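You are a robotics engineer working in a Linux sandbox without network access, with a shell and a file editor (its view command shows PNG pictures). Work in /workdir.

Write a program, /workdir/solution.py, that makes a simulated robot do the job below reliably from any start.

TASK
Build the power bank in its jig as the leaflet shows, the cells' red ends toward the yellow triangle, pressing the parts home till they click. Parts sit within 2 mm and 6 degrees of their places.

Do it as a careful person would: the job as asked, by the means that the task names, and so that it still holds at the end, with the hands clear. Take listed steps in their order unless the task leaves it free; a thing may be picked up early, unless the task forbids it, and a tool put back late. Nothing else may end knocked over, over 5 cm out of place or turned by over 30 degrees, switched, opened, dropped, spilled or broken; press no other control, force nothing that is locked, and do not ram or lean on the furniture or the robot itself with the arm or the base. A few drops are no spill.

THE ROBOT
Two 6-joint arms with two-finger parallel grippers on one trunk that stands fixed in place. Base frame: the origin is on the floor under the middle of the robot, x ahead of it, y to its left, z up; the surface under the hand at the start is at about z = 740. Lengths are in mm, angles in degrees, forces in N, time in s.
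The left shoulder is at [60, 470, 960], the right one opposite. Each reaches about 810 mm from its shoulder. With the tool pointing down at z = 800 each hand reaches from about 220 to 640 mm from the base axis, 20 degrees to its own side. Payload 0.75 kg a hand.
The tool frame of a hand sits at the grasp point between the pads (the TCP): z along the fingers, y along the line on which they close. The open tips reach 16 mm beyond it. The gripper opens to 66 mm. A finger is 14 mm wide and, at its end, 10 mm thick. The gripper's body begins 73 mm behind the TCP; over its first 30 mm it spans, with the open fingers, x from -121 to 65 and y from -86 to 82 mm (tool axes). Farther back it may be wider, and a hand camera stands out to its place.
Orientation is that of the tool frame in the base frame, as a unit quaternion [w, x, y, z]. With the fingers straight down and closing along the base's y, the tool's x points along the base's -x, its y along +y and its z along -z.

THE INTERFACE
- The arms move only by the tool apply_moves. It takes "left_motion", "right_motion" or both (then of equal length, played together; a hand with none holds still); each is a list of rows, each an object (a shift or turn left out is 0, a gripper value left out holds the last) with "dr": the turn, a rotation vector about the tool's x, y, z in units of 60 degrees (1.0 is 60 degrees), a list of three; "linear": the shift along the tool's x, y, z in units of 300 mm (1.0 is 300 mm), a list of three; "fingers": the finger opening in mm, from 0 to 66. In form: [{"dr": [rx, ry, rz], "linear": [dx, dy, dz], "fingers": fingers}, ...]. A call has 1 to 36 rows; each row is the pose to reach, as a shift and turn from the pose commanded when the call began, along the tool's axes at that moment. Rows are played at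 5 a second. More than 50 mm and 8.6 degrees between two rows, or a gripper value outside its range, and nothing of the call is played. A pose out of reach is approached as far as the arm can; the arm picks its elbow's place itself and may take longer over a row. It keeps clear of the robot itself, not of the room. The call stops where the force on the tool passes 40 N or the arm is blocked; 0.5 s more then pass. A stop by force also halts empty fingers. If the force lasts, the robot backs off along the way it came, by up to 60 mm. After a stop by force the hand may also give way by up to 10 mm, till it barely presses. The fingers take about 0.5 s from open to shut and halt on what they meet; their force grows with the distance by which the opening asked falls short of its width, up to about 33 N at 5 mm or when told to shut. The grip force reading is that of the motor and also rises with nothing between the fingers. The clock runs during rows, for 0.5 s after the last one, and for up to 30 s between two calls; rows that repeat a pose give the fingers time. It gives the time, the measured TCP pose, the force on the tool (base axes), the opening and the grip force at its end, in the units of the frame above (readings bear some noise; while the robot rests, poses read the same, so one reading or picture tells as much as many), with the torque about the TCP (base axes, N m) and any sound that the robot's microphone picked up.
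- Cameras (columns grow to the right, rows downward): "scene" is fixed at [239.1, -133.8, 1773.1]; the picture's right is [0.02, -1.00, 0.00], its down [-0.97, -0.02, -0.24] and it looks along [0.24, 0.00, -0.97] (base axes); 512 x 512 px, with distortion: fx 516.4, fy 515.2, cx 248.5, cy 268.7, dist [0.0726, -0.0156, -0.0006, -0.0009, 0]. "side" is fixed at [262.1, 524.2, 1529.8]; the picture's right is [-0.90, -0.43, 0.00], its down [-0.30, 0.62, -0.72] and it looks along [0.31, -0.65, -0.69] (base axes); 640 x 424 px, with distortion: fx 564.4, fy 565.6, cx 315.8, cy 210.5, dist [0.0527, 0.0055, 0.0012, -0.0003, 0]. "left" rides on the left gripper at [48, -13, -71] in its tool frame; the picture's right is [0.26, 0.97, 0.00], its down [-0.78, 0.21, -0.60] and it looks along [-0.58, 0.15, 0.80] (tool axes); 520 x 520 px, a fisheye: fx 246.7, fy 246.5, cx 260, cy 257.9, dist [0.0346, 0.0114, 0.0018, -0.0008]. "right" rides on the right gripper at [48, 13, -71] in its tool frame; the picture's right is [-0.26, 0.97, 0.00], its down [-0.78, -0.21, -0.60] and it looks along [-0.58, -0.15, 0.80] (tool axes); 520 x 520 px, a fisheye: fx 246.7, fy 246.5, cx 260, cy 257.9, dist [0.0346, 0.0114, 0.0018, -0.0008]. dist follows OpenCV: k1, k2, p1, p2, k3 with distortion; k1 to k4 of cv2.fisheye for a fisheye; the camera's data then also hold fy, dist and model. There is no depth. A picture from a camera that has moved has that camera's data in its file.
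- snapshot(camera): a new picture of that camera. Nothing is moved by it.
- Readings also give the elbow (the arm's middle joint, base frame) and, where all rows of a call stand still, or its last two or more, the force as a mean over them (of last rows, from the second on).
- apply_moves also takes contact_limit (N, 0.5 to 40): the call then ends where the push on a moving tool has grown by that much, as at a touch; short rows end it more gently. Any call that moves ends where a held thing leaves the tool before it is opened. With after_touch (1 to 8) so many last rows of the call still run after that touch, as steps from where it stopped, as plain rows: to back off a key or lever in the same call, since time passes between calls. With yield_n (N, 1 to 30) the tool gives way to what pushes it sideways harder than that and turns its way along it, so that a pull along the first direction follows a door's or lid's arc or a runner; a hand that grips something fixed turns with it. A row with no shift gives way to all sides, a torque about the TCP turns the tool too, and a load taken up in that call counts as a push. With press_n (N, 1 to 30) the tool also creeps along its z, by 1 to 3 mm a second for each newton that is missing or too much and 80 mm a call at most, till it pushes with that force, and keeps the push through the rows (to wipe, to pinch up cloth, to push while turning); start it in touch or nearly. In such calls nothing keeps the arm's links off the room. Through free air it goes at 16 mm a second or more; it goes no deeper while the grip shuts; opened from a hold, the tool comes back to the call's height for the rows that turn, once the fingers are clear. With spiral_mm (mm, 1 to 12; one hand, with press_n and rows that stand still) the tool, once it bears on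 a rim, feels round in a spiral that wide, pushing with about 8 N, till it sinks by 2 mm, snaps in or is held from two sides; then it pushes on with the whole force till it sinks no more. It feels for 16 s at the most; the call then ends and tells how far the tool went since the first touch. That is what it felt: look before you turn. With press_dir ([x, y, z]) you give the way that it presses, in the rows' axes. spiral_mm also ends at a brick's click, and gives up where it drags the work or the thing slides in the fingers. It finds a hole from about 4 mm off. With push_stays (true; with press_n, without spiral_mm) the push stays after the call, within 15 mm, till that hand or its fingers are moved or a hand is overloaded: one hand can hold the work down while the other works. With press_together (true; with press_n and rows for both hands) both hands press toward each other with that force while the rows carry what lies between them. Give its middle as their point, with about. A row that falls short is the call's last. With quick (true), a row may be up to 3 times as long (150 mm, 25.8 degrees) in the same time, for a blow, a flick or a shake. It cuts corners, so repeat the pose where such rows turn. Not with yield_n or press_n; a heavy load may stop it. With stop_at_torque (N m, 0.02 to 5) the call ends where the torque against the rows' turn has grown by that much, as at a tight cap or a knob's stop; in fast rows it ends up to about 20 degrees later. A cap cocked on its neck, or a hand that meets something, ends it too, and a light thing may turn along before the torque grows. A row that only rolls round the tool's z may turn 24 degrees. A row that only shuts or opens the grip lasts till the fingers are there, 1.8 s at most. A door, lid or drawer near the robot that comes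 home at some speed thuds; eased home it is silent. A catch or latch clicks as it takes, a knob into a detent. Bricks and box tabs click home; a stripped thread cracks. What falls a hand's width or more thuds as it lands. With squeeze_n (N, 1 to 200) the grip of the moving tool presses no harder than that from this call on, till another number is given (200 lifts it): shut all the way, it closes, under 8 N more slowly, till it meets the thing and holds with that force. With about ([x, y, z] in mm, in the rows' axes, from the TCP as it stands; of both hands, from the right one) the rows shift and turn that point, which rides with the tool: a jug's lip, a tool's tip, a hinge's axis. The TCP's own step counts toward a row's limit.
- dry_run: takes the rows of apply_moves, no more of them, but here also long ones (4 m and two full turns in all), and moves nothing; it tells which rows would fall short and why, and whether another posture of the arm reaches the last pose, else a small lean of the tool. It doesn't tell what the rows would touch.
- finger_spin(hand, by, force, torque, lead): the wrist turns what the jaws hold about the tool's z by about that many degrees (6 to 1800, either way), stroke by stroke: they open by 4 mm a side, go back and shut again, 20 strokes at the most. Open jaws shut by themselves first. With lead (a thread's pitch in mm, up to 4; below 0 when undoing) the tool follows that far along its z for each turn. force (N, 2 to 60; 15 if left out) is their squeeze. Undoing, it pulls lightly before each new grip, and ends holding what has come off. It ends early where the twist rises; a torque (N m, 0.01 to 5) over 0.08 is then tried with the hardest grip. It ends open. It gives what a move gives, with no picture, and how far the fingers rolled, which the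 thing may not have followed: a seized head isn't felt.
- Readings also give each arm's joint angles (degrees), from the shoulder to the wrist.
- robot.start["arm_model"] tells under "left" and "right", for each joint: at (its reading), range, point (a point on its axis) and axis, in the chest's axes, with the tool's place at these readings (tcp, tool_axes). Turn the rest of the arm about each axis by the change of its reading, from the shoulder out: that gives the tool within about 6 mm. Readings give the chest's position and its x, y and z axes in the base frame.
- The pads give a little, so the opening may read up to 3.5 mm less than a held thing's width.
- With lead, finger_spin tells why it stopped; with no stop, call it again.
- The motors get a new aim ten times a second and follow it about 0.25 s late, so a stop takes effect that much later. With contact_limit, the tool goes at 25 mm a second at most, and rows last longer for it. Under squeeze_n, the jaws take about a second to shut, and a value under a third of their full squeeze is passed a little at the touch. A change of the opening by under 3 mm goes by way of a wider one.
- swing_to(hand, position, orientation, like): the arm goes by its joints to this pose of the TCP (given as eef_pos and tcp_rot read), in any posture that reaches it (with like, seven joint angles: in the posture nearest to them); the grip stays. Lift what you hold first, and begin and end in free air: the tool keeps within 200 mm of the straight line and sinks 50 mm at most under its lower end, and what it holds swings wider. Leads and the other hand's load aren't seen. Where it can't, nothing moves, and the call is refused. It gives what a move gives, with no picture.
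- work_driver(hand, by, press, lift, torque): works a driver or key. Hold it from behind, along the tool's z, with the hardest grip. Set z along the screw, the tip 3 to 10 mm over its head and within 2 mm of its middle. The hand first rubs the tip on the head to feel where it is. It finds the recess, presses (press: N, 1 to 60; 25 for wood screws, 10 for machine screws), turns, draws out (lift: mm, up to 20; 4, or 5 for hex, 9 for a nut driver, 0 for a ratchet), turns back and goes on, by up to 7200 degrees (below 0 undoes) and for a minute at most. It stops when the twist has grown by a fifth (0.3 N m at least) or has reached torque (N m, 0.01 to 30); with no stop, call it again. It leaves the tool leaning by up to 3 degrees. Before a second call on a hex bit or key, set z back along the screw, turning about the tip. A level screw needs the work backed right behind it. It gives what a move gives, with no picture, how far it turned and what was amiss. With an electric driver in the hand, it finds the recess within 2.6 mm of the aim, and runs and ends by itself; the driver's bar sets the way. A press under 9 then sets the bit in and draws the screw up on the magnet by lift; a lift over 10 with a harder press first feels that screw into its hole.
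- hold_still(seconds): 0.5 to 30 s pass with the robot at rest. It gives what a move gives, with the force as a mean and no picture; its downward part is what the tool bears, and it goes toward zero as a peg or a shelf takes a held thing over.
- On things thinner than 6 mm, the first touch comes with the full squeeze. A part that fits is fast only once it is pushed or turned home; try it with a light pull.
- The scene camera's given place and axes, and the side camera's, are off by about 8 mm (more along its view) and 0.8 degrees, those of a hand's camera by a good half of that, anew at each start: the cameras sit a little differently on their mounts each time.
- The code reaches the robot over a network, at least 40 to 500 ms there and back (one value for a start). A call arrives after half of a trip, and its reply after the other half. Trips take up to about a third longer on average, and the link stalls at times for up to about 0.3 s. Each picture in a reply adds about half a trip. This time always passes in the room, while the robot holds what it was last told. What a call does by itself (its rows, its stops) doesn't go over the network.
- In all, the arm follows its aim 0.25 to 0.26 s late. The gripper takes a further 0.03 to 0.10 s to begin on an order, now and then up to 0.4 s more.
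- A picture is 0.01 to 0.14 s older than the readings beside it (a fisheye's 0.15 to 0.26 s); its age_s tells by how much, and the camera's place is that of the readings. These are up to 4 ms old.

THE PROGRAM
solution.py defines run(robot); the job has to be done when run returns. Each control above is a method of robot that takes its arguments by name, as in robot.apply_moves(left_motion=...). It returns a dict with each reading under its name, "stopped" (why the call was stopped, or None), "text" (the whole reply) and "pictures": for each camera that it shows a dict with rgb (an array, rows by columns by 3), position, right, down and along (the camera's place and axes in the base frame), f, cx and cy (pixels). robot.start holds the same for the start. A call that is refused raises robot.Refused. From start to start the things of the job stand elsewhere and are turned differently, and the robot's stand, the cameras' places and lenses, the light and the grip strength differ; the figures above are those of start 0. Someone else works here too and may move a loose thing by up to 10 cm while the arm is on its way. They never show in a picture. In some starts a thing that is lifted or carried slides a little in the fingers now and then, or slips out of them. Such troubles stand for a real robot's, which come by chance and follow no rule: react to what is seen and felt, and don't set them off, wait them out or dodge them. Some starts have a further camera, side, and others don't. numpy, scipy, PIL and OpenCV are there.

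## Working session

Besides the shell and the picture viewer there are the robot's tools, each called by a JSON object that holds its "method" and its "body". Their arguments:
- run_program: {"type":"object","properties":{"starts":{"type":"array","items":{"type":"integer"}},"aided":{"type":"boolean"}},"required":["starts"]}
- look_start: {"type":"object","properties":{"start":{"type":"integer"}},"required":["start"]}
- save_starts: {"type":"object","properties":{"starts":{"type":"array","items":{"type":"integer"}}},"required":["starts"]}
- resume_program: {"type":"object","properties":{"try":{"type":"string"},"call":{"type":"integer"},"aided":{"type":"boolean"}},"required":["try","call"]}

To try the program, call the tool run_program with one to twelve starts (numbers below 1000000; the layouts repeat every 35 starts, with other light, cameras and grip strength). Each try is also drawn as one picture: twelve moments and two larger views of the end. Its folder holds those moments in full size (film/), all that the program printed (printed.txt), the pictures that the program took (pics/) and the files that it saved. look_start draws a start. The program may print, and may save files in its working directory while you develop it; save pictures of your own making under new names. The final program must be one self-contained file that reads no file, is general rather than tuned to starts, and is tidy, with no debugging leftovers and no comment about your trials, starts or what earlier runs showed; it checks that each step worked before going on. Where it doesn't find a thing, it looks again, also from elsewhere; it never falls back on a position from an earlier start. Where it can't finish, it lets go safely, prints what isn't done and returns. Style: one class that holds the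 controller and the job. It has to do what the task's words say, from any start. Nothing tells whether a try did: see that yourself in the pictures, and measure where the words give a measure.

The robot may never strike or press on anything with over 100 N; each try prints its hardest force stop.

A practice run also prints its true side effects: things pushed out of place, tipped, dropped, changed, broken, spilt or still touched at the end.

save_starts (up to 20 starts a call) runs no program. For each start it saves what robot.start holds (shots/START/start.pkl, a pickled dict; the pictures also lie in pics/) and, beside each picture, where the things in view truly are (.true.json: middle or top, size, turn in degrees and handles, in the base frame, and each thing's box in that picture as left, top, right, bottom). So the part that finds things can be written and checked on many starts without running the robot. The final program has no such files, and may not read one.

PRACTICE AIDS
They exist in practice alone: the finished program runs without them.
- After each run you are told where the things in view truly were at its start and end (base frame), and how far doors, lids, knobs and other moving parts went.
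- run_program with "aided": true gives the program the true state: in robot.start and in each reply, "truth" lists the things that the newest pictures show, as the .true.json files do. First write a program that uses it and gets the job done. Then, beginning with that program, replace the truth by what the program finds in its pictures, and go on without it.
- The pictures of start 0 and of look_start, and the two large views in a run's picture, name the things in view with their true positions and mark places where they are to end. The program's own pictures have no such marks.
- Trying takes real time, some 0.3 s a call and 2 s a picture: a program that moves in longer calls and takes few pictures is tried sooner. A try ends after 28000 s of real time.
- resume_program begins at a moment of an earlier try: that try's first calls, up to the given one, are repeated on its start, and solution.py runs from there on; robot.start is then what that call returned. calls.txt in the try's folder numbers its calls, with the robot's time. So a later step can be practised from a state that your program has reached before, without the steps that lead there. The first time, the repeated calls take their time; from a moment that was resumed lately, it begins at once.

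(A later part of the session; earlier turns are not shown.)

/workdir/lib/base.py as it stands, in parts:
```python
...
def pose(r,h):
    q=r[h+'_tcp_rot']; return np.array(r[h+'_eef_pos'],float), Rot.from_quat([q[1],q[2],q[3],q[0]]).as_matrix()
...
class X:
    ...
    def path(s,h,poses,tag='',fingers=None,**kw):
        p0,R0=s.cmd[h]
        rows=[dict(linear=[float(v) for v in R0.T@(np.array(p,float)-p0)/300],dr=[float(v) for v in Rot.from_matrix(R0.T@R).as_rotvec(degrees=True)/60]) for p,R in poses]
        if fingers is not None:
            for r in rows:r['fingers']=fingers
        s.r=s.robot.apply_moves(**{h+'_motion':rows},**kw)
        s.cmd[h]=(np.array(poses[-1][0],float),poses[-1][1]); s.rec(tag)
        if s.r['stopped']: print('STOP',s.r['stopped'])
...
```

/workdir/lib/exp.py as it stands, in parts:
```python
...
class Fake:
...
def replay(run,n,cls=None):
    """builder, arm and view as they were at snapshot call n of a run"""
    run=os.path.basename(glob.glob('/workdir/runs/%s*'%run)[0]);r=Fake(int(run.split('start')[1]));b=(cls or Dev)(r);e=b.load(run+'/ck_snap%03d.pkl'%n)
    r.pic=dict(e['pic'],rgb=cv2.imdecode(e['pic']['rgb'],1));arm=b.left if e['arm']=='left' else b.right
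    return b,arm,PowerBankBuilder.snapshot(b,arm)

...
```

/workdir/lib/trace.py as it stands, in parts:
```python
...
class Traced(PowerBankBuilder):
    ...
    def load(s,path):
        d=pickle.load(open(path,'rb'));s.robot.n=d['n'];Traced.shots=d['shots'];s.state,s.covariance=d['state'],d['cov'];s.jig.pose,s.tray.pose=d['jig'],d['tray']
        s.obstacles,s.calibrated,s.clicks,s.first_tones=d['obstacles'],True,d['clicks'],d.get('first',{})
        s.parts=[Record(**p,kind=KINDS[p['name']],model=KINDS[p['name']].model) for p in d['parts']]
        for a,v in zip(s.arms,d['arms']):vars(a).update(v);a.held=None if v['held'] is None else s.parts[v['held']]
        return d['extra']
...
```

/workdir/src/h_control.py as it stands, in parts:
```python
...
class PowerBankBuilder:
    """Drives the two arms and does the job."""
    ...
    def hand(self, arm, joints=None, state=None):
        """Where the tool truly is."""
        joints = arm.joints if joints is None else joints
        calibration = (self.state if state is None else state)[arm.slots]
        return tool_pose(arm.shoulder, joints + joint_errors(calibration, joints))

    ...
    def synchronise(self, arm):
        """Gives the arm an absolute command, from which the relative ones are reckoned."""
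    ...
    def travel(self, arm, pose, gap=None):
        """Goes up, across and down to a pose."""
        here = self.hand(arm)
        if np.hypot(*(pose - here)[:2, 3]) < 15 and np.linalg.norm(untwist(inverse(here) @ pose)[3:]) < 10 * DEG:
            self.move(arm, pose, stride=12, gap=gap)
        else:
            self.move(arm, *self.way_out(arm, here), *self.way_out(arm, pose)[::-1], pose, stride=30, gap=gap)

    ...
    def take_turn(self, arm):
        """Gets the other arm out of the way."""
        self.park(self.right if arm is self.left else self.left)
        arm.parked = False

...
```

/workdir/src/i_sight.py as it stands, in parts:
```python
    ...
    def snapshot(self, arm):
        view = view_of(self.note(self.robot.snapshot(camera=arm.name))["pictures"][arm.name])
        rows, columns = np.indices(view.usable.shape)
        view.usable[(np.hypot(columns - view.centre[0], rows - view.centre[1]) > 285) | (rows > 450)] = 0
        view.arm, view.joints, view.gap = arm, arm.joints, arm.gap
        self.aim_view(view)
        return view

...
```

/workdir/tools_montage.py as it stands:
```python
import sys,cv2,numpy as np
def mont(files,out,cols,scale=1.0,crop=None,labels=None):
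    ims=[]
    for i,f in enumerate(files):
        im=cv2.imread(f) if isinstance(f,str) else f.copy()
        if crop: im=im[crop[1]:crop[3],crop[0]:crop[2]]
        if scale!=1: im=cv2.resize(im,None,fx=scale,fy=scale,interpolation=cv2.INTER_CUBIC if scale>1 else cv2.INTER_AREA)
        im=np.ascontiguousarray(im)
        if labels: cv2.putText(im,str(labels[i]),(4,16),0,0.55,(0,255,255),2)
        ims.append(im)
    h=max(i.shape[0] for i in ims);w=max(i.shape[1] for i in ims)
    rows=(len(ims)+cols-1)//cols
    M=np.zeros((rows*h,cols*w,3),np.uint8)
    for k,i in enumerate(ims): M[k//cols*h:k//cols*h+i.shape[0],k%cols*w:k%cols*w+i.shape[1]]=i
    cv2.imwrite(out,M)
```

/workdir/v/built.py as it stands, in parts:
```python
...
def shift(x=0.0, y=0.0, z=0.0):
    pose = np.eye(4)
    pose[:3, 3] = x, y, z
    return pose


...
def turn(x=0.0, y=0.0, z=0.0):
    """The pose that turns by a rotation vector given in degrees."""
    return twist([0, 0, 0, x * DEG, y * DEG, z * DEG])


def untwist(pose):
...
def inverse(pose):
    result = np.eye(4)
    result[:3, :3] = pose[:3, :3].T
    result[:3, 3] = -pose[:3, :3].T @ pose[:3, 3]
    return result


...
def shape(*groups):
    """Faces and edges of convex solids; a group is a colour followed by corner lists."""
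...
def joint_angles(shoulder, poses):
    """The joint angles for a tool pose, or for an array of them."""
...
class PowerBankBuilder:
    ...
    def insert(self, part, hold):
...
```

```bash
cd /workdir; sed -i 's/; s\/(\[0-9\]\\.\[0-9\]).*\\1\\2\/'"'"'/'"'"'/' lg; cat lg; ./lg 023 1 45 900 | grep -v -E 'refit.* 0\.[7-9]|push|settle True' | cut -c1-150 | sed -E 's/ \[[-0-9. ]+\] \(/ (/'
```

```text
#!/bin/bash
# lg run start from to : compact log
f=$(ls -d /workdir/runs/$1_start$2)/log.txt
awk -v a=${3:-0} -v b=${4:-99999} '{n=$1; gsub(/[\[\]]/,"",n); if (n+0>=a && n+0<=b) print}' $f | grep -v ' asm ' | sed -E 's/ up1.00//g; s/ +/ /g; s/\[ /[/g; s/ \]/]/g; s/; the commanded pose is now the measured one//; s/ t0\)/)/' | cut -c1-190
 50 146 locate lower shell at [377. -55.] 0.73 m1035 (378.8 -53.6 759.1 h0.4) TRUE(372 -59 760 h0) #1 4.0s
 55 163 locate upper shell at [379. -133.] 0.96 m476 (378.9 -133.5 759.4 h0.3) TRUE(372 -139 759 h0) #2 2.1s
 60 182 locate cell at [629. -82.] 0.81 m147 (634.1 -76.9 748.9 h38.4) TRUE(628 -85 749 h38) #3 0.9s
 67 205 locate cell at [629. -332.] 0.66 m131 (635.7 -333.6 750.6 h-34.9) TRUE(626 -343 749 h-36) #4 1.2s
 73 224 locate cell at [391. -215.] 0.74 m164 (387.1 -207.9 754.0 h123.2 up0.98) TRUE(379 -214 754 h123) #5 1.5s
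 79 242 locate cell at [358. -347.] 0.70 m147 (350.6 -343.0 749.5 h167.0) TRUE(341 -350 749 h167) #6 1.3s
 85 263 locate port panel at [449. -352.] 0.74 m111 (451.6 -350.6 749.8 h-1.6) TRUE(441 -358 749 h-2) #7 3.8s
 90 282 locate charge board at [531. -52.] 0.57 m148 (531.0 -51.5 755.0 h0.5) TRUE(524 -60 755 h0) #8 2.4s
 95 299 locate charge board at [532. -78.] 0.56 m131 (531.2 -51.3 755.1 h0.5) TRUE(524 -60 755 h0) #9 1.8s
 101 317 locate charge board at [294. -304.] 0.11 m-41 (319.0 -289.8 752.9 h17.9 up-1.00) TRUE(524 -60 755 h0) #10 2.9s
 106 338 locate torch panel at [581. -286.] 0.86 m151 (578.5 -284.5 755.7 h97.8) TRUE(569 -293 754 h97) #11 1.9s
 111 354 locate indicator at [531. -110.] 0.86 m224 (531.4 -109.5 758.6 h0.6) TRUE(524 -118 758 h0) #12 2.2s
 116 370 locate window at [532. -200.] 0.82 m70 (531.6 -199.4 754.9 h0.3) TRUE(523 -208 755 h0) #13 1.9s
 122 392 locate button at [566. -9.] 0.98 m37 (567.7 -4.4 745.6 h168.5) TRUE(561 -13 747 h-98) #14 1.8s
 122 392 STEP 0 lower shell cpu 77 mem 226
 122 392 plan lower shell left w47.8 g4.0 take 0.5 lean 8 gap 63.8 leave 0.9 lean 8 rise 0.0 SEAT 0.3s
 130 420 refit lower shell 0.69 2209 (379.1 -53.2 759.5 h0.4) TRUE(372 -59 760 h0) #16
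 136 443 settle False 6 [0.6 -0.11 0.65]
 139 447 held 0.15 1266 gap 47.7 (378.6 -50.9 773.4 h0.6) TRUE(371 -57 774 h0 t1) #17
 141 454 held 0.12 1270 gap 47.7 (421.6 53.1 791.4 h0.7) TRUE(417 46 791 h0) #18
 143 460 held 0.66 1196 gap 47.7 (421.0 54.8 779.3 h0.6) TRUE(416 48 779 h0) #19
 149 482 release (420.7 56.2 766.9 h0.8) seat (420.1 56.5 766.4 h0.7) gap 47.7 [-3.2 2.5 6.3]
 153 488 DONE lower shell TRUE(415 50 767 h0)
 153 488 STEP 1 cell cpu 90 mem 226
 153 488 plan cell right w18 g0.7 take 0.1 lean 3 gap 34 leave 6.1 lean 16 rise 6.7 SEAT 2.2s
 160 513 refit cell 0.68 381 (351.0 -343.2 749.9 h167.0 up0.99) TRUE(341 -350 749 h167) #22
 167 532 held 0.40 222 gap 17.1 (351.2 -343.5 774.3 h166.9) TRUE(342 -350 775 h167) #23
 [168] stopped in row 15 (right hand): the held thing left the tool 
 168 538 RECOVER the right arm was stopped: stopped in row 15 (right hand): the held thing left the tool
 175 551 locate cell at [362. -231.] 0.35 m12 (387.4 -215.0 767.6 h119.0 up0.83) TRUE(379 -214 754 h123) #24 1.7s
 178 562 overview scene
 184 581 locate cell at [341. -366.] 0.60 m110 (333.9 -360.2 749.5 h145.1) TRUE(324 -367 749 h-35 t145) #25 1.6s
 189 596 locate cell at [308. -345.] 0.63 m117 (333.9 -360.2 749.6 h145.2) TRUE(324 -367 749 h-35 t145) #26 1.6s
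 189 596 plan cell right w18 g0.7 take 0.0 lean 2 gap 34 leave 6.2 lean 16 rise 6.7 SEAT 1.9s
 192 609 refit cell 0.69 179 (333.8 -360.3 749.8 h145.1) TRUE(324 -367 749 h-35 t145) #27
 194 612 refit cell 0.61 383 (333.9 -360.4 749.8 h145.1) TRUE(324 -367 749 h-35 t145) #28
 194 612 locate cell at [334. -360.] 0.64 m129 (333.9 -360.4 749.9 h145.1) TRUE(324 -367 749 h-35 t145) #29 1.8s
 201 633 held 0.71 219 gap 17.2 (334.4 -359.6 774.1 h145.6) TRUE(324 -366 774 h-35 t143) #30
 205 644 held 0.27 207 gap 17.2 (396.3 64.3 796.3 h0.1 up0.96) TRUE(390 57 799 h179 t125) #31
 207 648 held 0.24 216 gap 17.2 (396.2 67.6 788.5 h0.9 up0.96) TRUE(391 60 790 h178 t125) #32
 211 663 release (397.8 69.9 778.4 h0.9 up0.96) seat (397.8 68.5 769.5 h0.8) gap 17.2 [-10.8 -16.8 3.6]
 215 669 refit cell 0.69 190 (396.4 68.6 778.3 h1.2) TRUE(392 62 778 h179 t125) #33
 [225] snap
 226 703 DONE cell TRUE(392 61 771 h-180 t151)
 226 703 STEP 2 cell cpu 117 mem 226
 226 703 plan cell right w18 g0.7 take 0.1 lean 4 gap 34 leave 0.0 lean 0 rise 0.0 (array([298., -2., 749.]), 180, 'up1.0') 2.0s
 231 720 refit cell 0.62 181 (387.9 -207.3 753.9 h123.3 up0.98) TRUE(379 -214 754 h123) #34
 231 720 locate cell at [388. -207.] 0.66 m67 (387.9 -207.3 753.9 h123.3) TRUE(379 -214 754 h123) #35 1.3s
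 233 724 refit cell 0.61 396 (387.9 -207.3 753.9 h123.2 up0.98) TRUE(379 -214 754 h123) #36
 233 724 locate cell at [388. -207.] 0.67 m152 (388.0 -207.3 754.1 h123.1 up0.99) TRUE(379 -214 754 h123) #37 1.6s
 238 738 held 0.52 255 gap 17.3 (386.6 -206.6 775.7 h123.4) TRUE(378 -214 777 h123 t1) #38
 240 743 held 0.50 254 gap 17.3 (299.2 -0.6 764.7 h179.9) TRUE(294 -7 768 h179 t5) #39
 242 750 release (297.3 -1.8 749.8 h-180.0) seat (466.3 68.5 770.4 h0.7) gap 17.3 [3. 5.5 2.9]
 246 756 refit cell 0.61 204 (297.8 -0.2 747.1 h179.6) TRUE(292 -6 749 h179 t5) #40
 246 756 locate cell at [298. -0.] 0.70 m80 (297.6 -0.1 746.3 h179.8) TRUE(292 -6 749 h179 t5) #41 1.4s
 246 756 plan cell left w18 g0.7 take 0.3 lean 7 gap 34 leave 2.1 lean 0 rise 5.2 SEAT 0.4s
 257 786 held 0.27 180 gap 17.4 (300.9 2.5 764.3 h-179.9 up0.99) TRUE(294 -4 766 h179 t2) #44
 260 798 held 0.35 224 gap 17.4 (466.9 66.0 803.6 h0.6) TRUE(463 59 805 h0 t5) #45
 262 802 held 0.30 225 gap 17.4 (466.7 66.9 790.2 h0.6) TRUE(463 60 792 h0 t5) #46
 268 825 settle False 6 [-0.36 0.64 -0.69]
 269 828 release (467.5 67.6 778.2 h0.8) seat (465.3 69.1 771.0 h0.8) gap 17.4 [-1. 1.3 6.2]
 273 834 refit cell 0.53 187 (467.1 68.8 780.2 h2.1 up0.99) TRUE(460 60 778 h1 t7) #47
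 273 834 locate cell at [467. 69.] 0.58 m56 (467.4 69.0 781.0 h2.1 up0.99) TRUE(460 60 778 h1 t7) #48 1.7s
 273 834 plan cell left w18 g0.0 take 0.3 lean 7 gap 34 leave 2.1 lean 1 rise 5.2 SEAT 0.2s
 282 855 held 0.55 191 gap 17.0 (465.3 70.8 795.6 h2.6 up0.99) TRUE(459 62 794 h1 t5) #51
 284 859 held 0.49 125 gap 17.0 (465.1 66.3 802.1 h0.4) TRUE(459 58 801 h0 t4) #52
 286 862 held 0.57 199 gap 17.0 (464.9 68.4 787.0 h1.0) TRUE(459 60 786 h0 t4) #53
 291 882 release (466.1 69.3 779.3 h1.2) seat (464.8 68.9 770.8 h0.9) gap 16.6 [-18.2 18.1 5.7]
 [304] snap
 305 914 DONE cell TRUE(460 61 771 h-1 t21)
 305 914 STEP 3 cell cpu 148 mem 226
 305 914 plan cell right w18 g0.0 take 0.5 lean 8 gap 34 leave 5.8 lean 12 rise 9.8 SEAT 0.7s
 310 932 refit cell 0.58 186 (636.5 -332.7 750.7 h-34.7) TRUE(626 -343 749 h-36) #55
 310 932 locate cell at [636. -333.] 0.59 m58 (636.4 -332.6 750.9 h-34.7) TRUE(626 -343 749 h-36) #56 1.0s
 312 936 refit cell 0.57 401 (636.8 -332.8 750.3 h-34.7) TRUE(626 -343 749 h-36) #57
 312 936 locate cell at [637. -333.] 0.58 m116 (636.7 -332.9 750.5 h-34.6) TRUE(626 -343 749 h-36) #58 1.5s
 318 953 held 0.38 222 gap 17.3 (636.3 -332.6 768.0 h-34.2) TRUE(626 -342 767 h-35) #59
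 321 961 held 0.12 212 gap 17.3 (399.8 45.5 799.4 h1.0 up0.99) TRUE(394 38 800 h0 t11) #60
 323 964 held 0.22 200 gap 17.3 (398.7 45.8 787.3 h0.6 up0.99) TRUE(393 38 789 h0 t11) #61
 329 987 settle False 6 [-0.18 1.02 1.7]
 330 990 release (395.3 46.5 779.8 h0.8 up0.99) seat (396.6 46.6 769.9 h0.8) gap 17.3 [-6.5 -10.6 2.2]
 334 996 refit cell 0.63 197 (396.7 46.3 777.2 h0.8) TRUE(392 39 778 h-1 t14) #62
 334 996 locate cell at [397. 46.] 0.63 m68 (396.7 46.3 777.3 h0.8) TRUE(392 39 778 h-1 t14) #63 1.5s
 [346] stopped in row 3 (right hand): the force on the tool passed its limit at 40 N (the readings are from after the stop) 
 346 1028 RECOVER the right arm was stopped: stopped in row 3 (right hand): the force on the tool passed its limit at 40 N (the readings are from afte
 [359] stopped in row 6 (right hand): the force on the tool passed its limit at 40 N (the readings are from after the stop) snap
 359 1055 RECOVER the right arm was stopped: stopped in row 6 (right hand): the force on the tool passed its limit at 40 N (the readings are from afte
 361 1057 DONE cell TRUE(392 38 771 h0 t65)
 361 1057 STEP 4 cell cpu 161 mem 226
 361 1057 plan cell right w18 g2.8 take 6.9 lean 32 gap 34 leave 7.1 lean 32 rise 0.0 (array([298., -2., 749.]), 0, 'up1.0') 1.2s
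 363 1062 refit cell 0.67 164 (635.0 -75.1 748.6 h38.6) TRUE(628 -85 749 h38) #64
 365 1065 refit cell 0.58 363 (635.0 -75.3 748.8 h38.6) TRUE(628 -85 749 h38) #65
 365 1065 locate cell at [635. -75.] 0.58 m108 (634.9 -75.3 748.8 h38.6) TRUE(628 -85 749 h38) #66 1.5s
 371 1082 held 0.46 209 gap 17.0 (631.8 -75.6 764.8 h38.7) TRUE(626 -85 765 h38 t1) #67
 374 1092 held 0.25 204 gap 17.0 (300.3 0.6 792.6 h-0.3) TRUE(294 -5 794 h-1 t5) #68
 380 1103 release (298.7 -3.4 789.3 h-0.2) seat (465.5 47.1 770.4 h0.9) gap 17.0 [-0.4 -9.3 4.1]
 384 1108 plan cell left w18 g0.7 take 0.0 lean 1 gap 34 leave 4.7 lean 0 rise 11.7 SEAT 0.5s
 391 1132 refit cell 0.62 174 (298.1 -3.7 748.5 h-0.2) TRUE(292 -9 749 h-1 t5) #70
 391 1132 locate cell at [298. -4.] 0.63 m61 (298.1 -3.7 748.7 h-0.2) TRUE(292 -9 749 h-1 t5) #71 1.1s
 393 1135 refit cell 0.55 362 (298.1 -3.8 748.6 h-0.2) TRUE(292 -9 749 h-1 t5) #72
 393 1135 locate cell at [298. -4.] 0.56 m95 (298.3 -3.8 748.3 h-0.2) TRUE(292 -9 749 h-1 t5) #73 1.3s
 398 1149 held 0.24 218 gap 17.1 (297.6 -1.0 767.9 h-0.2) TRUE(292 -7 768 h-1 t6) #74
 400 1153 held 0.24 198 gap 17.1 (465.9 45.8 800.5 h1.3) TRUE(462 38 801 h0 t6) #75
 402 1156 held 0.22 198 gap 17.1 (464.2 48.0 787.7 h0.2) TRUE(460 40 788 h-1 t7) #76
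 405 1166 release (464.8 46.1 783.0 h0.9) seat (464.8 46.4 770.8 h0.7) gap 17.1 [4.4 -6.5 -3.5]
 [419] snap
 420 1203 DONE cell TRUE(460 39 771 h0 t18)
 420 1203 STEP 5 charge board cpu 176 mem 226
 420 1203 plan charge board right w40 g0.0 take 3.9 lean 24 gap 56 leave 10.5 lean 24 rise 6.6 SEAT 0.3s
 425 1220 refit charge board 0.41 258 (530.1 -50.9 755.0 h0.6) TRUE(523 -60 755 h0) #78
 425 1220 locate charge board at [530. -51.] 0.42 m33 (530.2 -52.1 755.7 h0.5) TRUE(523 -60 755 h0) #79 2.1s
 425 1220 RECOVER the charge board is not where it was
 432 1238 locate charge board at [530. -51.] 0.58 m155 (529.7 -51.4 755.8 h0.7) TRUE(523 -60 755 h0) #80 2.4s
 435 1249 overview scene
 441 1268 locate charge board at [439. -25.] 0.16 m-31 (416.4 -47.0 753.6 h90.6 up-1.00) TRUE(523 -60 755 h0) #81 2.4s
 446 1286 locate charge board at [335. -385.] 0.51 m18 (337.3 -395.4 742.8 h90.3 up-1.00) TRUE(523 -60 755 h0) #82 2.9s
 446 1286 plan charge board right w40 g0.0 take 3.8 lean 23 gap 56 leave 10.6 lean 24 rise 6.6 SEAT 0.4s
 449 1296 refit charge board 0.43 259 (529.7 -51.4 755.8 h0.7) TRUE(523 -60 755 h0) #83
 449 1296 locate charge board at [530. -51.] 0.43 m38 (530.2 -52.0 756.2 h0.3) TRUE(523 -60 755 h0) #84 2.5s
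 449 1296 RECOVER the charge board is not where it was
 454 1311 overview scene
 460 1329 locate charge board at [530. -51.] 0.56 m143 (529.8 -51.5 755.8 h0.7) TRUE(523 -60 755 h0) #85 2.4s
 466 1350 locate charge board at [342. -385.] 0.46 m13 (322.6 -396.2 743.5 h-89.5 up-1.00) TRUE(523 -60 755 h0) #86 2.6s
 471 1368 locate charge board at [444. -20.] 0.06 m-56 (427.9 -42.6 754.9 h-109.3 up-1.00) TRUE(523 -60 755 h0) #87 2.3s
 471 1368 plan charge board right w40 g0.0 take 3.7 lean 23 gap 56 leave 10.6 lean 24 rise 6.6 SEAT 0.3s
 473 1376 refit charge board 0.43 258 (529.8 -51.5 755.8 h0.7) TRUE(523 -60 755 h0) #88
 473 1376 locate charge board at [530. -51.] 0.43 m37 (530.3 -51.8 756.2 h0.2) TRUE(523 -60 755 h0) #89 2.3s
 473 1376 RECOVER the charge board is not where it was
 480 1395 locate charge board at [530. -51.] 0.58 m150 (529.9 -51.3 755.9 h0.6) TRUE(523 -60 755 h0) #90 2.6s
 483 1406 overview scene
 489 1425 locate charge board at [438. -23.] 0.16 m-33 (416.4 -46.8 753.4 h90.4 up-1.00) TRUE(523 -60 755 h0) #91 2.1s
 494 1442 locate charge board at [348. -384.] 0.50 m16 (350.2 -395.9 743.5 h90.5 up-1.00) TRUE(523 -60 755 h0) #92 2.6s
 494 1442 plan charge board right w40 g0.0 take 3.8 lean 23 gap 56 leave 10.6 lean 24 rise 6.6 SEAT 0.4s
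 497 1453 refit charge board 0.40 271 (529.9 -51.3 755.9 h0.6) TRUE(523 -60 755 h0) #93
 497 1453 locate charge board at [530. -51.] 0.40 m31 (530.4 -51.5 756.1 h0.4) TRUE(523 -60 755 h0) #94 2.0s
 497 1453 RECOVER the charge board is not where it was
 502 1467 overview scene
 508 1485 locate charge board at [530. -51.] 0.57 m150 (529.9 -51.3 755.8 h0.6) TRUE(523 -60 755 h0) #95 1.7s
 514 1505 locate charge board at [352. -384.] 0.48 m15 (333.6 -396.2 743.5 h90.5 up-1.00) TRUE(523 -60 755 h0) #96 2.7s
 519 1522 locate charge board at [444. -20.] 0.05 m-55 (430.8 -41.9 755.3 h116.8 up-1.00) TRUE(523 -60 755 h0) #97 2.3s
 519 1522 plan charge board right w40 g0.0 take 3.9 lean 24 gap 56 leave 10.6 lean 24 rise 6.6 SEAT 0.4s
 521 1531 refit charge board 0.41 256 (529.9 -51.3 755.8 h0.6) TRUE(523 -60 755 h0) #98
 521 1531 locate charge board at [530. -51.] 0.42 m33 (530.4 -51.5 756.3 h0.6) TRUE(523 -60 755 h0) #99 2.1s
 521 1531 RECOVER the charge board is not where it was
 528 1550 locate charge board at [530. -51.] 0.59 m158 (530.1 -51.3 755.6 h0.6) TRUE(523 -60 755 h0) #100 1.9s
 531 1560 overview scene
 537 1578 locate charge board at [444. -20.] 0.14 m-32 (422.7 -45.4 755.2 h90.1 up-1.00) TRUE(523 -60 755 h0) #101 2.0s
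 542 1595 locate charge board at [354. -384.] 0.51 m17 (356.4 -395.7 743.1 h-88.4 up-1.00) TRUE(523 -60 755 h0) #102 2.5s
 542 1595 plan charge board right w40 g0.0 take 3.8 lean 24 gap 56 leave 10.6 lean 24 rise 6.6 SEAT 0.4s
 545 1605 refit charge board 0.41 268 (530.1 -51.3 755.6 h0.6) TRUE(523 -60 755 h0) #103
 545 1605 locate charge board at [530. -51.] 0.42 m36 (530.8 -51.4 755.8 h0.4) TRUE(523 -60 755 h0) #104 2.1s
 545 1605 RECOVER the charge board is not where it was
 550 1620 overview scene
 556 1638 locate charge board at [530. -51.] 0.58 m155 (530.2 -51.2 756.0 h0.6) TRUE(523 -60 755 h0) #105 2.0s
 561 1657 locate charge board at [437. -24.] 0.04 m-65 (428.9 -51.0 755.0 h-88.6 up-1.00) TRUE(523 -60 755 h0) #106 1.9s
 566 1674 locate charge board at [356. -384.] 0.42 m11 (353.2 -395.9 743.8 h-89.4 up-1.00) TRUE(523 -60 755 h0) #107 2.9s
 566 1674 plan charge board right w40 g0.0 take 3.8 lean 23 gap 56 leave 10.6 lean 24 rise 6.6 SEAT 0.4s
 568 1684 refit charge board 0.41 270 (530.2 -51.1 756.0 h0.6) TRUE(523 -60 755 h0) #108
 568 1684 locate charge board at [530. -51.] 0.41 m33 (530.6 -51.6 756.3 h0.4) TRUE(523 -60 755 h0) #109 2.9s
 568 1684 RECOVER the charge board is not where it was
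 575 1703 locate charge board at [530. -51.] 0.58 m150 (530.2 -51.3 755.6 h0.7) TRUE(523 -60 755 h0) #110 2.5s
 578 1714 overview scene
 584 1733 locate charge board at [444. -20.] 0.14 m-33 (426.7 -45.6 754.7 h89.0 up-1.00) TRUE(523 -60 755 h0) #111 2.6s
 589 1751 locate charge board at [359. -384.] 0.49 m16 (359.7 -395.8 743.6 h-89.5 up-1.00) TRUE(523 -60 755 h0) #112 2.7s
 589 1751 plan charge board right w40 g0.0 take 3.8 lean 23 gap 56 leave 10.6 lean 24 rise 6.6 SEAT 0.4s
 592 1761 refit charge board 0.39 270 (530.2 -51.2 755.6 h0.7) TRUE(523 -60 755 h0) #113
 592 1761 locate charge board at [530. -51.] 0.39 m29 (530.6 -51.4 755.6 h0.3) TRUE(523 -60 755 h0) #114 2.3s
 592 1761 RECOVER the charge board is not where it was
 597 1775 overview scene
 603 1794 locate charge board at [530. -51.] 0.55 m138 (530.4 -51.4 755.9 h0.4) TRUE(523 -60 755 h0) #115 2.3s
 609 1815 locate charge board at [438. -23.] 0.14 m-39 (429.0 -46.4 753.5 h-89.5 up-1.00) TRUE(523 -60 755 h0) #116 1.9s
 614 1832 locate charge board at [360. -384.] 0.50 m16 (363.2 -395.8 743.6 h90.5 up-1.00) TRUE(523 -60 755 h0) #117 2.8s
 614 1832 plan charge board right w40 g0.0 take 3.8 lean 23 gap 56 leave 10.6 lean 24 rise 6.6 SEAT 0.4s
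 617 1843 refit charge board 0.39 258 (530.4 -51.4 755.9 h0.4) TRUE(523 -60 755 h0) #118
 617 1843 locate charge board at [530. -51.] 0.40 m28 (530.8 -51.2 756.3 h0.4) TRUE(523 -60 755 h0) #119 2.3s
 617 1843 RECOVER the charge board is not where it was
 624 1862 locate charge board at [530. -51.] 0.57 m148 (530.2 -51.2 755.9 h0.6) TRUE(523 -60 755 h0) #120 2.4s
 627 1872 overview scene
 633 1891 locate charge board at [444. -20.] 0.13 m-37 (425.5 -45.6 754.5 h-91.2 up-1.00) TRUE(523 -60 755 h0) #121 2.1s
 638 1908 locate charge board at [360. -384.] 0.50 m16 (362.1 -395.7 743.1 h90.5 up-1.00) TRUE(523 -60 755 h0) #122 2.7s
 638 1908 plan charge board right w40 g0.0 take 3.8 lean 23 gap 56 leave 10.6 lean 24 rise 6.6 SEAT 0.4s
 641 1919 refit charge board 0.42 270 (530.2 -51.1 755.9 h0.6) TRUE(523 -60 755 h0) #123
 641 1919 locate charge board at [530. -51.] 0.42 m36 (530.9 -51.5 756.1 h0.6) TRUE(523 -60 755 h0) #124 2.3s
 641 1919 RECOVER the charge board is not where it was
 646 1933 overview scene
 652 1951 locate charge board at [530. -51.] 0.57 m144 (530.4 -51.1 755.9 h0.8) TRUE(523 -60 755 h0) #125 2.2s
 658 1972 locate charge board at [438. -23.] 0.14 m-42 (429.0 -46.6 753.7 h-89.3 up-1.00) TRUE(523 -60 755 h0) #126 2.1s
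 663 1989 locate charge board at [362. -384.] 0.42 m10 (362.2 -395.8 743.4 h90.5 up-1.00) TRUE(523 -60 755 h0) #127 2.8s
 663 1989 plan charge board right w40 g0.0 take 3.8 lean 23 gap 56 leave 10.6 lean 24 rise 6.6 SEAT 0.4s
 665 1998 refit charge board 0.42 259 (530.4 -51.1 755.9 h0.8) TRUE(523 -60 755 h0) #128
 665 1998 locate charge board at [530. -51.] 0.42 m35 (530.6 -51.7 756.2 h0.0) TRUE(523 -60 755 h0) #129 2.3s
 665 1998 RECOVER the charge board is not where it was
 672 2017 locate charge board at [530. -51.] 0.58 m153 (530.5 -51.2 755.8 h0.8) TRUE(523 -60 755 h0) #130 2.4s
 675 2028 overview scene
 681 2046 locate charge board at [438. -24.] 0.15 m-38 (429.1 -46.6 753.3 h-89.1 up-1.00) TRUE(523 -60 755 h0) #131 1.9s
 686 2064 locate charge board at [363. -384.] 0.50 m16 (364.0 -395.9 743.5 h90.5 up-1.00) TRUE(523 -60 755 h0) #132 2.8s
 686 2064 plan charge board right w40 g0.0 take 3.8 lean 23 gap 56 leave 10.6 lean 24 rise 6.6 SEAT 0.4s
 689 2074 refit charge board 0.44 265 (530.5 -51.1 755.8 h0.8) TRUE(523 -60 755 h0) #133
 689 2074 locate charge board at [531. -51.] 0.45 m43 (531.0 -51.6 756.5 h0.3) TRUE(523 -60 755 h0) #134 2.1s
 689 2074 RECOVER the charge board is not where it was
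 694 2088 overview scene
 700 2107 locate charge board at [531. -51.] 0.59 m156 (530.5 -51.2 755.8 h0.7) TRUE(523 -60 755 h0) #135 2.3s
 705 2126 locate charge board at [443. -23.] 0.16 m-29 (420.5 -46.1 754.2 h90.1 up-1.00) TRUE(523 -60 755 h0) #136 2.0s
 710 2144 locate charge board at [363. -384.] 0.51 m18 (364.5 -395.6 743.4 h-89.5 up-1.00) TRUE(523 -60 755 h0) #137 2.7s
 710 2144 plan charge board right w40 g0.0 take 3.8 lean 23 gap 56 leave 10.6 lean 24 rise 6.6 SEAT 0.5s
 713 2155 refit charge board 0.42 270 (530.5 -51.2 755.8 h0.7) TRUE(523 -60 755 h0) #138
 713 2155 locate charge board at [530. -51.] 0.42 m36 (531.1 -51.4 756.3 h0.6) TRUE(523 -60 755 h0) #139 2.2s
 713 2155 RECOVER the charge board is not where it was
 720 2173 locate charge board at [530. -51.] 0.59 m158 (530.3 -51.1 755.8 h0.5) TRUE(523 -60 755 h0) #140 2.4s
 723 2184 overview scene
 729 2203 locate charge board at [439. -23.] 0.14 m-42 (429.2 -46.5 753.7 h90.5 up-1.00) TRUE(523 -60 755 h0) #141 1.9s
 734 2220 locate charge board at [365. -384.] 0.51 m18 (365.2 -395.8 743.3 h-89.4 up-1.00) TRUE(523 -60 755 h0) #142 2.2s
 734 2220 plan charge board right w40 g0.0 take 3.9 lean 24 gap 56 leave 10.6 lean 24 rise 6.6 SEAT 0.3s
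 737 2230 refit charge board 0.43 270 (530.4 -51.1 755.8 h0.5) TRUE(523 -60 755 h0) #143
 737 2230 locate charge board at [530. -51.] 0.43 m38 (531.1 -51.2 756.1 h0.8) TRUE(523 -60 755 h0) #144 2.0s
 737 2230 RECOVER the charge board is not where it was
 739 2234 RECOVER None
 743 2246 END cpu 387
```

```bash
cd /workdir; cat > fm.py <<'EOF'
# fm.py out cols run:start:n,n,n ...   montage of fit pictures (last view only unless n ends with +)
import sys,glob,cv2
from tools_montage import mont
ims=[];L=[]
for a in sys.argv[3:]:
    r,s,ns=a.split(':')
    for n in ns.split(','):
        im=cv2.imread(glob.glob('/workdir/runs/%s_start%s/f%03d_*'%(r,s,int(n.strip('+'))))[0])
        for k in range(0 if n.endswith('+') else im.shape[1]-300,im.shape[1],300):ims.append(im[:,k:k+300]);L.append(s+'#'+n)
mont(ims,'/workdir/v/%s.png'%sys.argv[1],int(sys.argv[2]),labels=L)
EOF
./py fm.py b 5 023:1:17,23,25+,28,31,44,60,78,80 023:3:68,69,104,106,107
```

```text
(no output)
```

View /workdir/v/b.png

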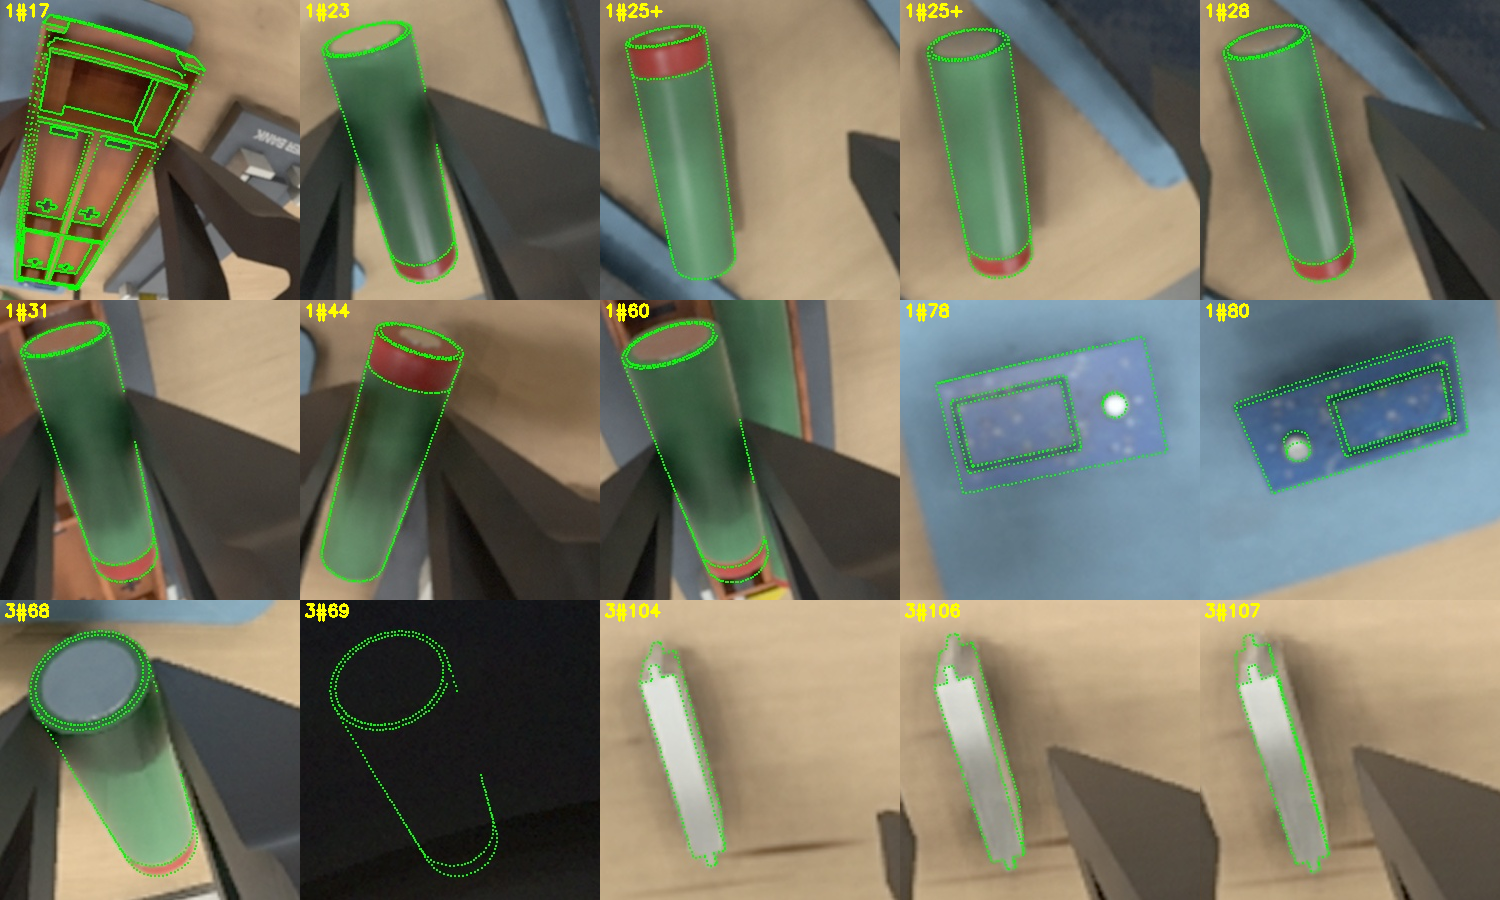

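```bash
cd /workdir; cat > lib/rp.py <<'EOF'
# replay of traced runs
from lib.exp import *
import lib.trace as TR
os.remove('log.txt')
def ck(run,s,n,cls=None):
    d='/workdir/runs/%s_start%d/'%(run,s);r=Fake(s)
    class B(cls or PowerBankBuilder):load=TR.Traced.load
    b=B(r);e=b.load(d+'ck_snap%04d.pkl'%n)
    r.pic=dict(e['pic'],rgb=cv2.imdecode(e['pic']['rgb'],1));arm=b.left if e['arm']=='left' else b.right
    return b,arm,b.snapshot(arm)
def snaps(run,s):return [int(f[-8:-4]) for f in sorted(glob.glob('/workdir/runs/%s_start%d/ck_snap*'%(run,s)))]
EOF
cat > t6.py <<'EOF'
from lib.rp import *
ims=[]
for s,n in((3,374),(3,377),(3,385),(1,371),(1,374),(3,728),(3,739),(3,798),(1,139)):
    b,arm,v=ck('023',s,n);T=b.hand(arm)
    print(s,n,arm.name,'q',arm.joints,'cmd-q',joint_angles(arm.shoulder,arm.command)-arm.joints,'bias',arm.bias,'\n   tcp',T[:3,3],'z',T[:3,2],'x',T[:3,0],'cam',v.pose[:3,3]);ims.append(v.rgb[...,::-1])
mont(ims[:6],'v/b.png',3,.8)
print(b.robot.start['arm_model']['right']['range'])
EOF
./py t6.py; grep calibrate runs/023_start*/log.txt | cut -c10-; sed -n '372,386p' runs/023_start3/calls.txt | cut -c1-150
```

```text
3 374 right q [41.22 62.48 44.16  9.21 52.14 12.06] cmd-q [-0.22 -3.73 -0.64  0.62  0.35 -0.26] bias [-0.23 -0.45 -0.09  0.42  0.19 -0.12] 
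   tcp [536.35 -17.41 776.11] z [ 0.2   0.34 -0.92] x [-0.86 -0.39 -0.33] cam [474.18 -48.93 825.34]
3 377 right q [ 80.45  46.01  73.84 -27.32  59.21  96.19] cmd-q [ 0.05  0.76  0.11 -0.48 -1.12  1.43] bias [-0.06  0.36  0.02  0.05 -0.34  0.52] 
   tcp [224.98  43.51 793.11] z [ 0.4   0.01 -0.92] x [-0.92 -0.   -0.4 ] cam [152.2   55.75 835.9 ]
3 385 right q [ 80.83  40.83  72.66 -25.57  64.8   93.74] cmd-q [ 0.02 -1.45 -0.22 -0.03  0.01 -0.29] bias [0. 0. 0. 0. 0. 0.] 
   tcp [220.76  43.8  845.22] z [ 0.4   0.01 -0.92] x [-0.92  0.01 -0.4 ] cam [148.21  56.22 888.35]
1 371 right q [35.61 59.28 54.18 -6.75 38.05 -4.04] cmd-q [ 0.09 -3.12 -0.08 -0.3  -0.02  0.05] bias [ 0.06 -0.14 -0.09 -0.33 -0.07  0.16] 
   tcp [610.48 -91.73 774.57] z [ 0.44  0.28 -0.85] x [-0.64 -0.57 -0.51] cam [ 544.8  -131.39  803.01]
1 374 right q [ 78.05  40.61  86.48 -45.42  55.4  102.7 ] cmd-q [ 0.08  2.64 -0.33 -1.92 -2.45  2.49] bias [ 0.11  1.21  0.07 -1.01 -1.08  1.16] 
   tcp [272.82   0.84 801.7 ] z [ 0.54  0.01 -0.84] x [-0.84  0.01 -0.54] cam [196.14   9.22 829.  ]
3 728 right q [ 20.47  62.59  40.24  14.4   68.8  132.99] cmd-q [-0.23 -0.13 -0.93  0.52  0.1  -0.3 ] bias [-0.13  0.41 -0.12  0.29 -0.16 -0.15] 
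   tcp [ 623.45 -209.29  786.85] z [ 0.07  0.27 -0.96] x [0.41 0.87 0.28] cam [ 650.56 -190.2   865.33]
3 739 right q [ 19.57  68.48  27.6   16.21  79.84 134.28] cmd-q [ 0.01 -3.29 -0.8   0.09  0.11  0.3 ] bias [ 0.   -0.31 -0.05  0.07 -0.01  0.08] 
   tcp [ 622.23 -210.95  791.38] z [-0.01  0.28 -0.96] x [0.43 0.87 0.25] cam [ 655.7  -192.73  867.58]
3 798 left q [-74.43  57.42  47.96  18.44  69.51  95.78] cmd-q [-0.01 -1.58 -0.39  0.12 -0.07  0.05] bias [0. 0. 0. 0. 0. 0.] 
   tcp [277.11 -87.57 800.38] z [ 0.29 -0.03 -0.96] x [0.96 0.02 0.29] cam [303.74 -71.94 893.23]
1 139 left q [-66.85  59.48  45.61   8.8   71.9  -69.59] cmd-q [ 0.13 -3.51 -0.24 -0.25 -0.27  0.37] bias [ 0.03 -0.23  0.13 -0.09 -0.25  0.16] 
   tcp [327.63 -51.81 785.01] z [ 0.13  0.01 -0.99] x [-0.99 -0.01 -0.13] cam [271.07 -65.91 850.22]
[[-175.0, 175.0], [-104.0, 70.0], [0.0, 0.0], [2.0, 178.0], [-175.0, 175.0], [-105.0, 126.0], [-175.0, 175.0]]
start0/log.txt:  22    58 calibrate left 6 [-0.57  0.39 -0.23  0.28 -2.54 -3.37 -0.76  0.56  0.47  5.86  3.14 -7.15  0.09  0.03 -0.36]
start0/log.txt:  41   114 calibrate right 6 [-2.52 -0.44  0.41  3.82  2.51 -1.85  0.44 -0.08  0.01  2.01  5.22 -6.55  0.32  0.24  0.08]
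start1/log.txt:  21    58 calibrate left 6 [-0.59  0.18 -0.31 -1.09  0.76  0.92 -0.31  0.01  0.16 -0.47  0.31 -1.36 -0.19  0.49 -0.01]
start1/log.txt:  40   114 calibrate right 6 [-1.04 -0.25  0.08  4.63 -2.58 -0.    0.53 -0.1  -0.01  2.67 -4.58  7.01 -0.33 -0.24  0.07]
start3/log.txt:  22    56 calibrate left 6 [ -0.26   0.14  -0.21  -1.3   -0.55   3.92  -0.69   0.54  -0.02   5.66   0.99 -10.46  -0.23  -0.38  -0.44]
start3/log.txt:  41   111 calibrate right 6 [-0.04  0.15 -0.26 -0.18 -0.34 -1.61  0.16  0.01  0.35  2.07 -0.47  2.52  0.11  0.01  0.56]
372 998.9 s apply_moves
373 1001.1 s apply_moves
374 1001.2 s snapshot
375 1007.3 s apply_moves
376 1010.5 s apply_moves
377 1010.7 s snapshot
378 1013.6 s apply_moves
379 1018.3 s apply_moves
380 1019.9 s apply_moves
381 1021.4 s apply_moves
382 1023.9 s apply_moves
383 1024.8 s swing_to
384 1027.1 s apply_moves
385 1027.3 s snapshot
386 1034.5 s apply_moves
```

View /workdir/v/b.png

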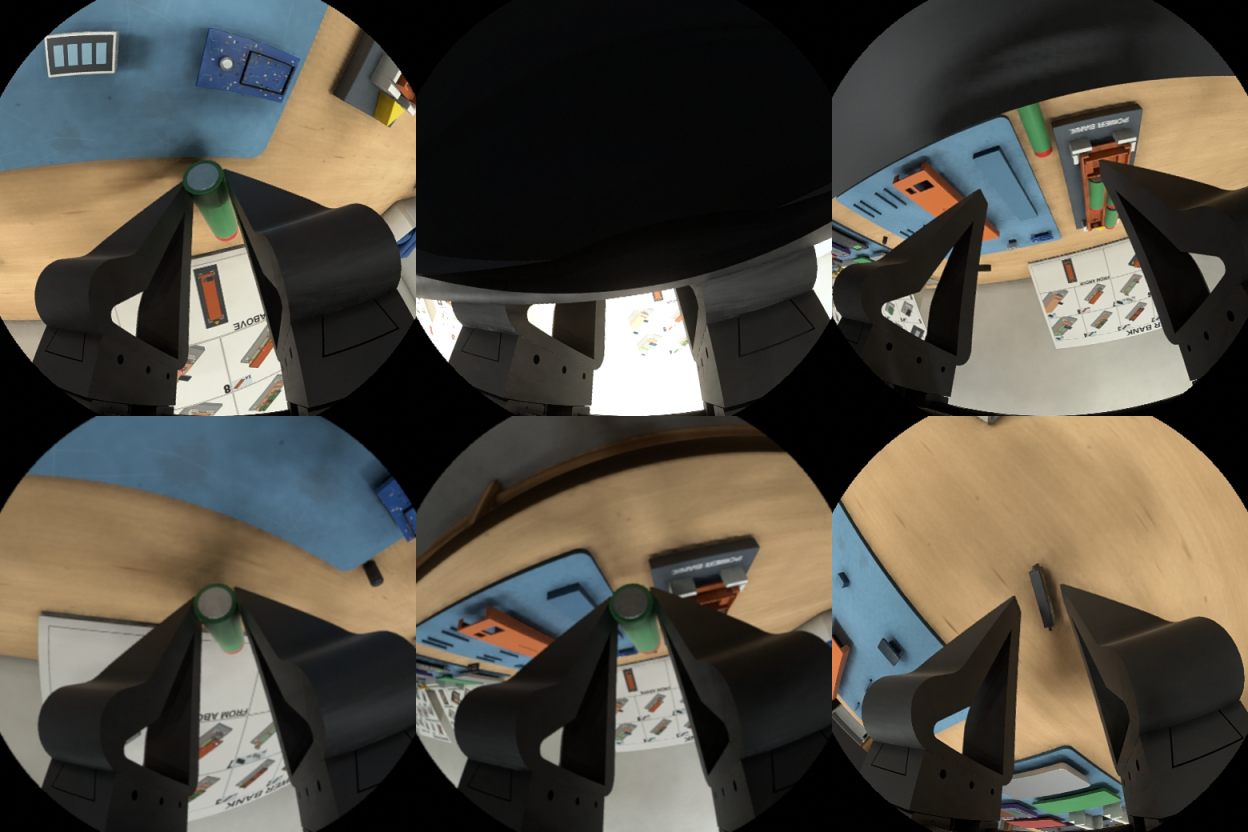

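```bash
cd /workdir
cp solution.py sol_trace.py
cat > solution.py <<'EOF'
import sys; sys.path.insert(0,'/workdir')
from lib.dev import *
def run(robot):
    b=PowerBankBuilder(robot);out=[];f=open('log.txt','w',buffering=1)
    for a in b.arms:b.synchronise(a)
    for arm in b.arms:
        b.take_turn(arm)
        b.travel(arm,shift(380,arm.side*100,860)@DOWN);b.synchronise(arm)
        for y,z,(lx,ly),yaw in product((100,20,-60,-120,250),(765,850),((0,0),(0,-30),(-20,0),(-15,-15)),(0,90,180,-90)):
            if (z==850 and yaw in(90,-90)) or (arm is b.right and y not in(20,-60)):continue
            R=turn(x=lx*arm.side,y=ly)@turn(z=yaw*arm.side)@DOWN
            P=[shift(x,arm.side*y,z)@R for x in np.linspace(360,120,25)]
            st=[untwist(inverse(arm.command)@p) for p in P]
            rows=[dict(linear=(s[:3]/300).tolist(),dr=(s[3:]/DEG/60).tolist()) for s in st]
            try:r=robot.dry_run(**{arm.name+'_motion':rows})['text']
            except robot.Refused as e:r='REFUSED %s'%e
            out.append((arm.name,P,r));print(arm.name,y,z,lx,ly,yaw,r.replace('\n',' | '),file=f)
    pickle.dump(out,open('dry.pkl','wb'))
EOF
```

```text
(no output)
```

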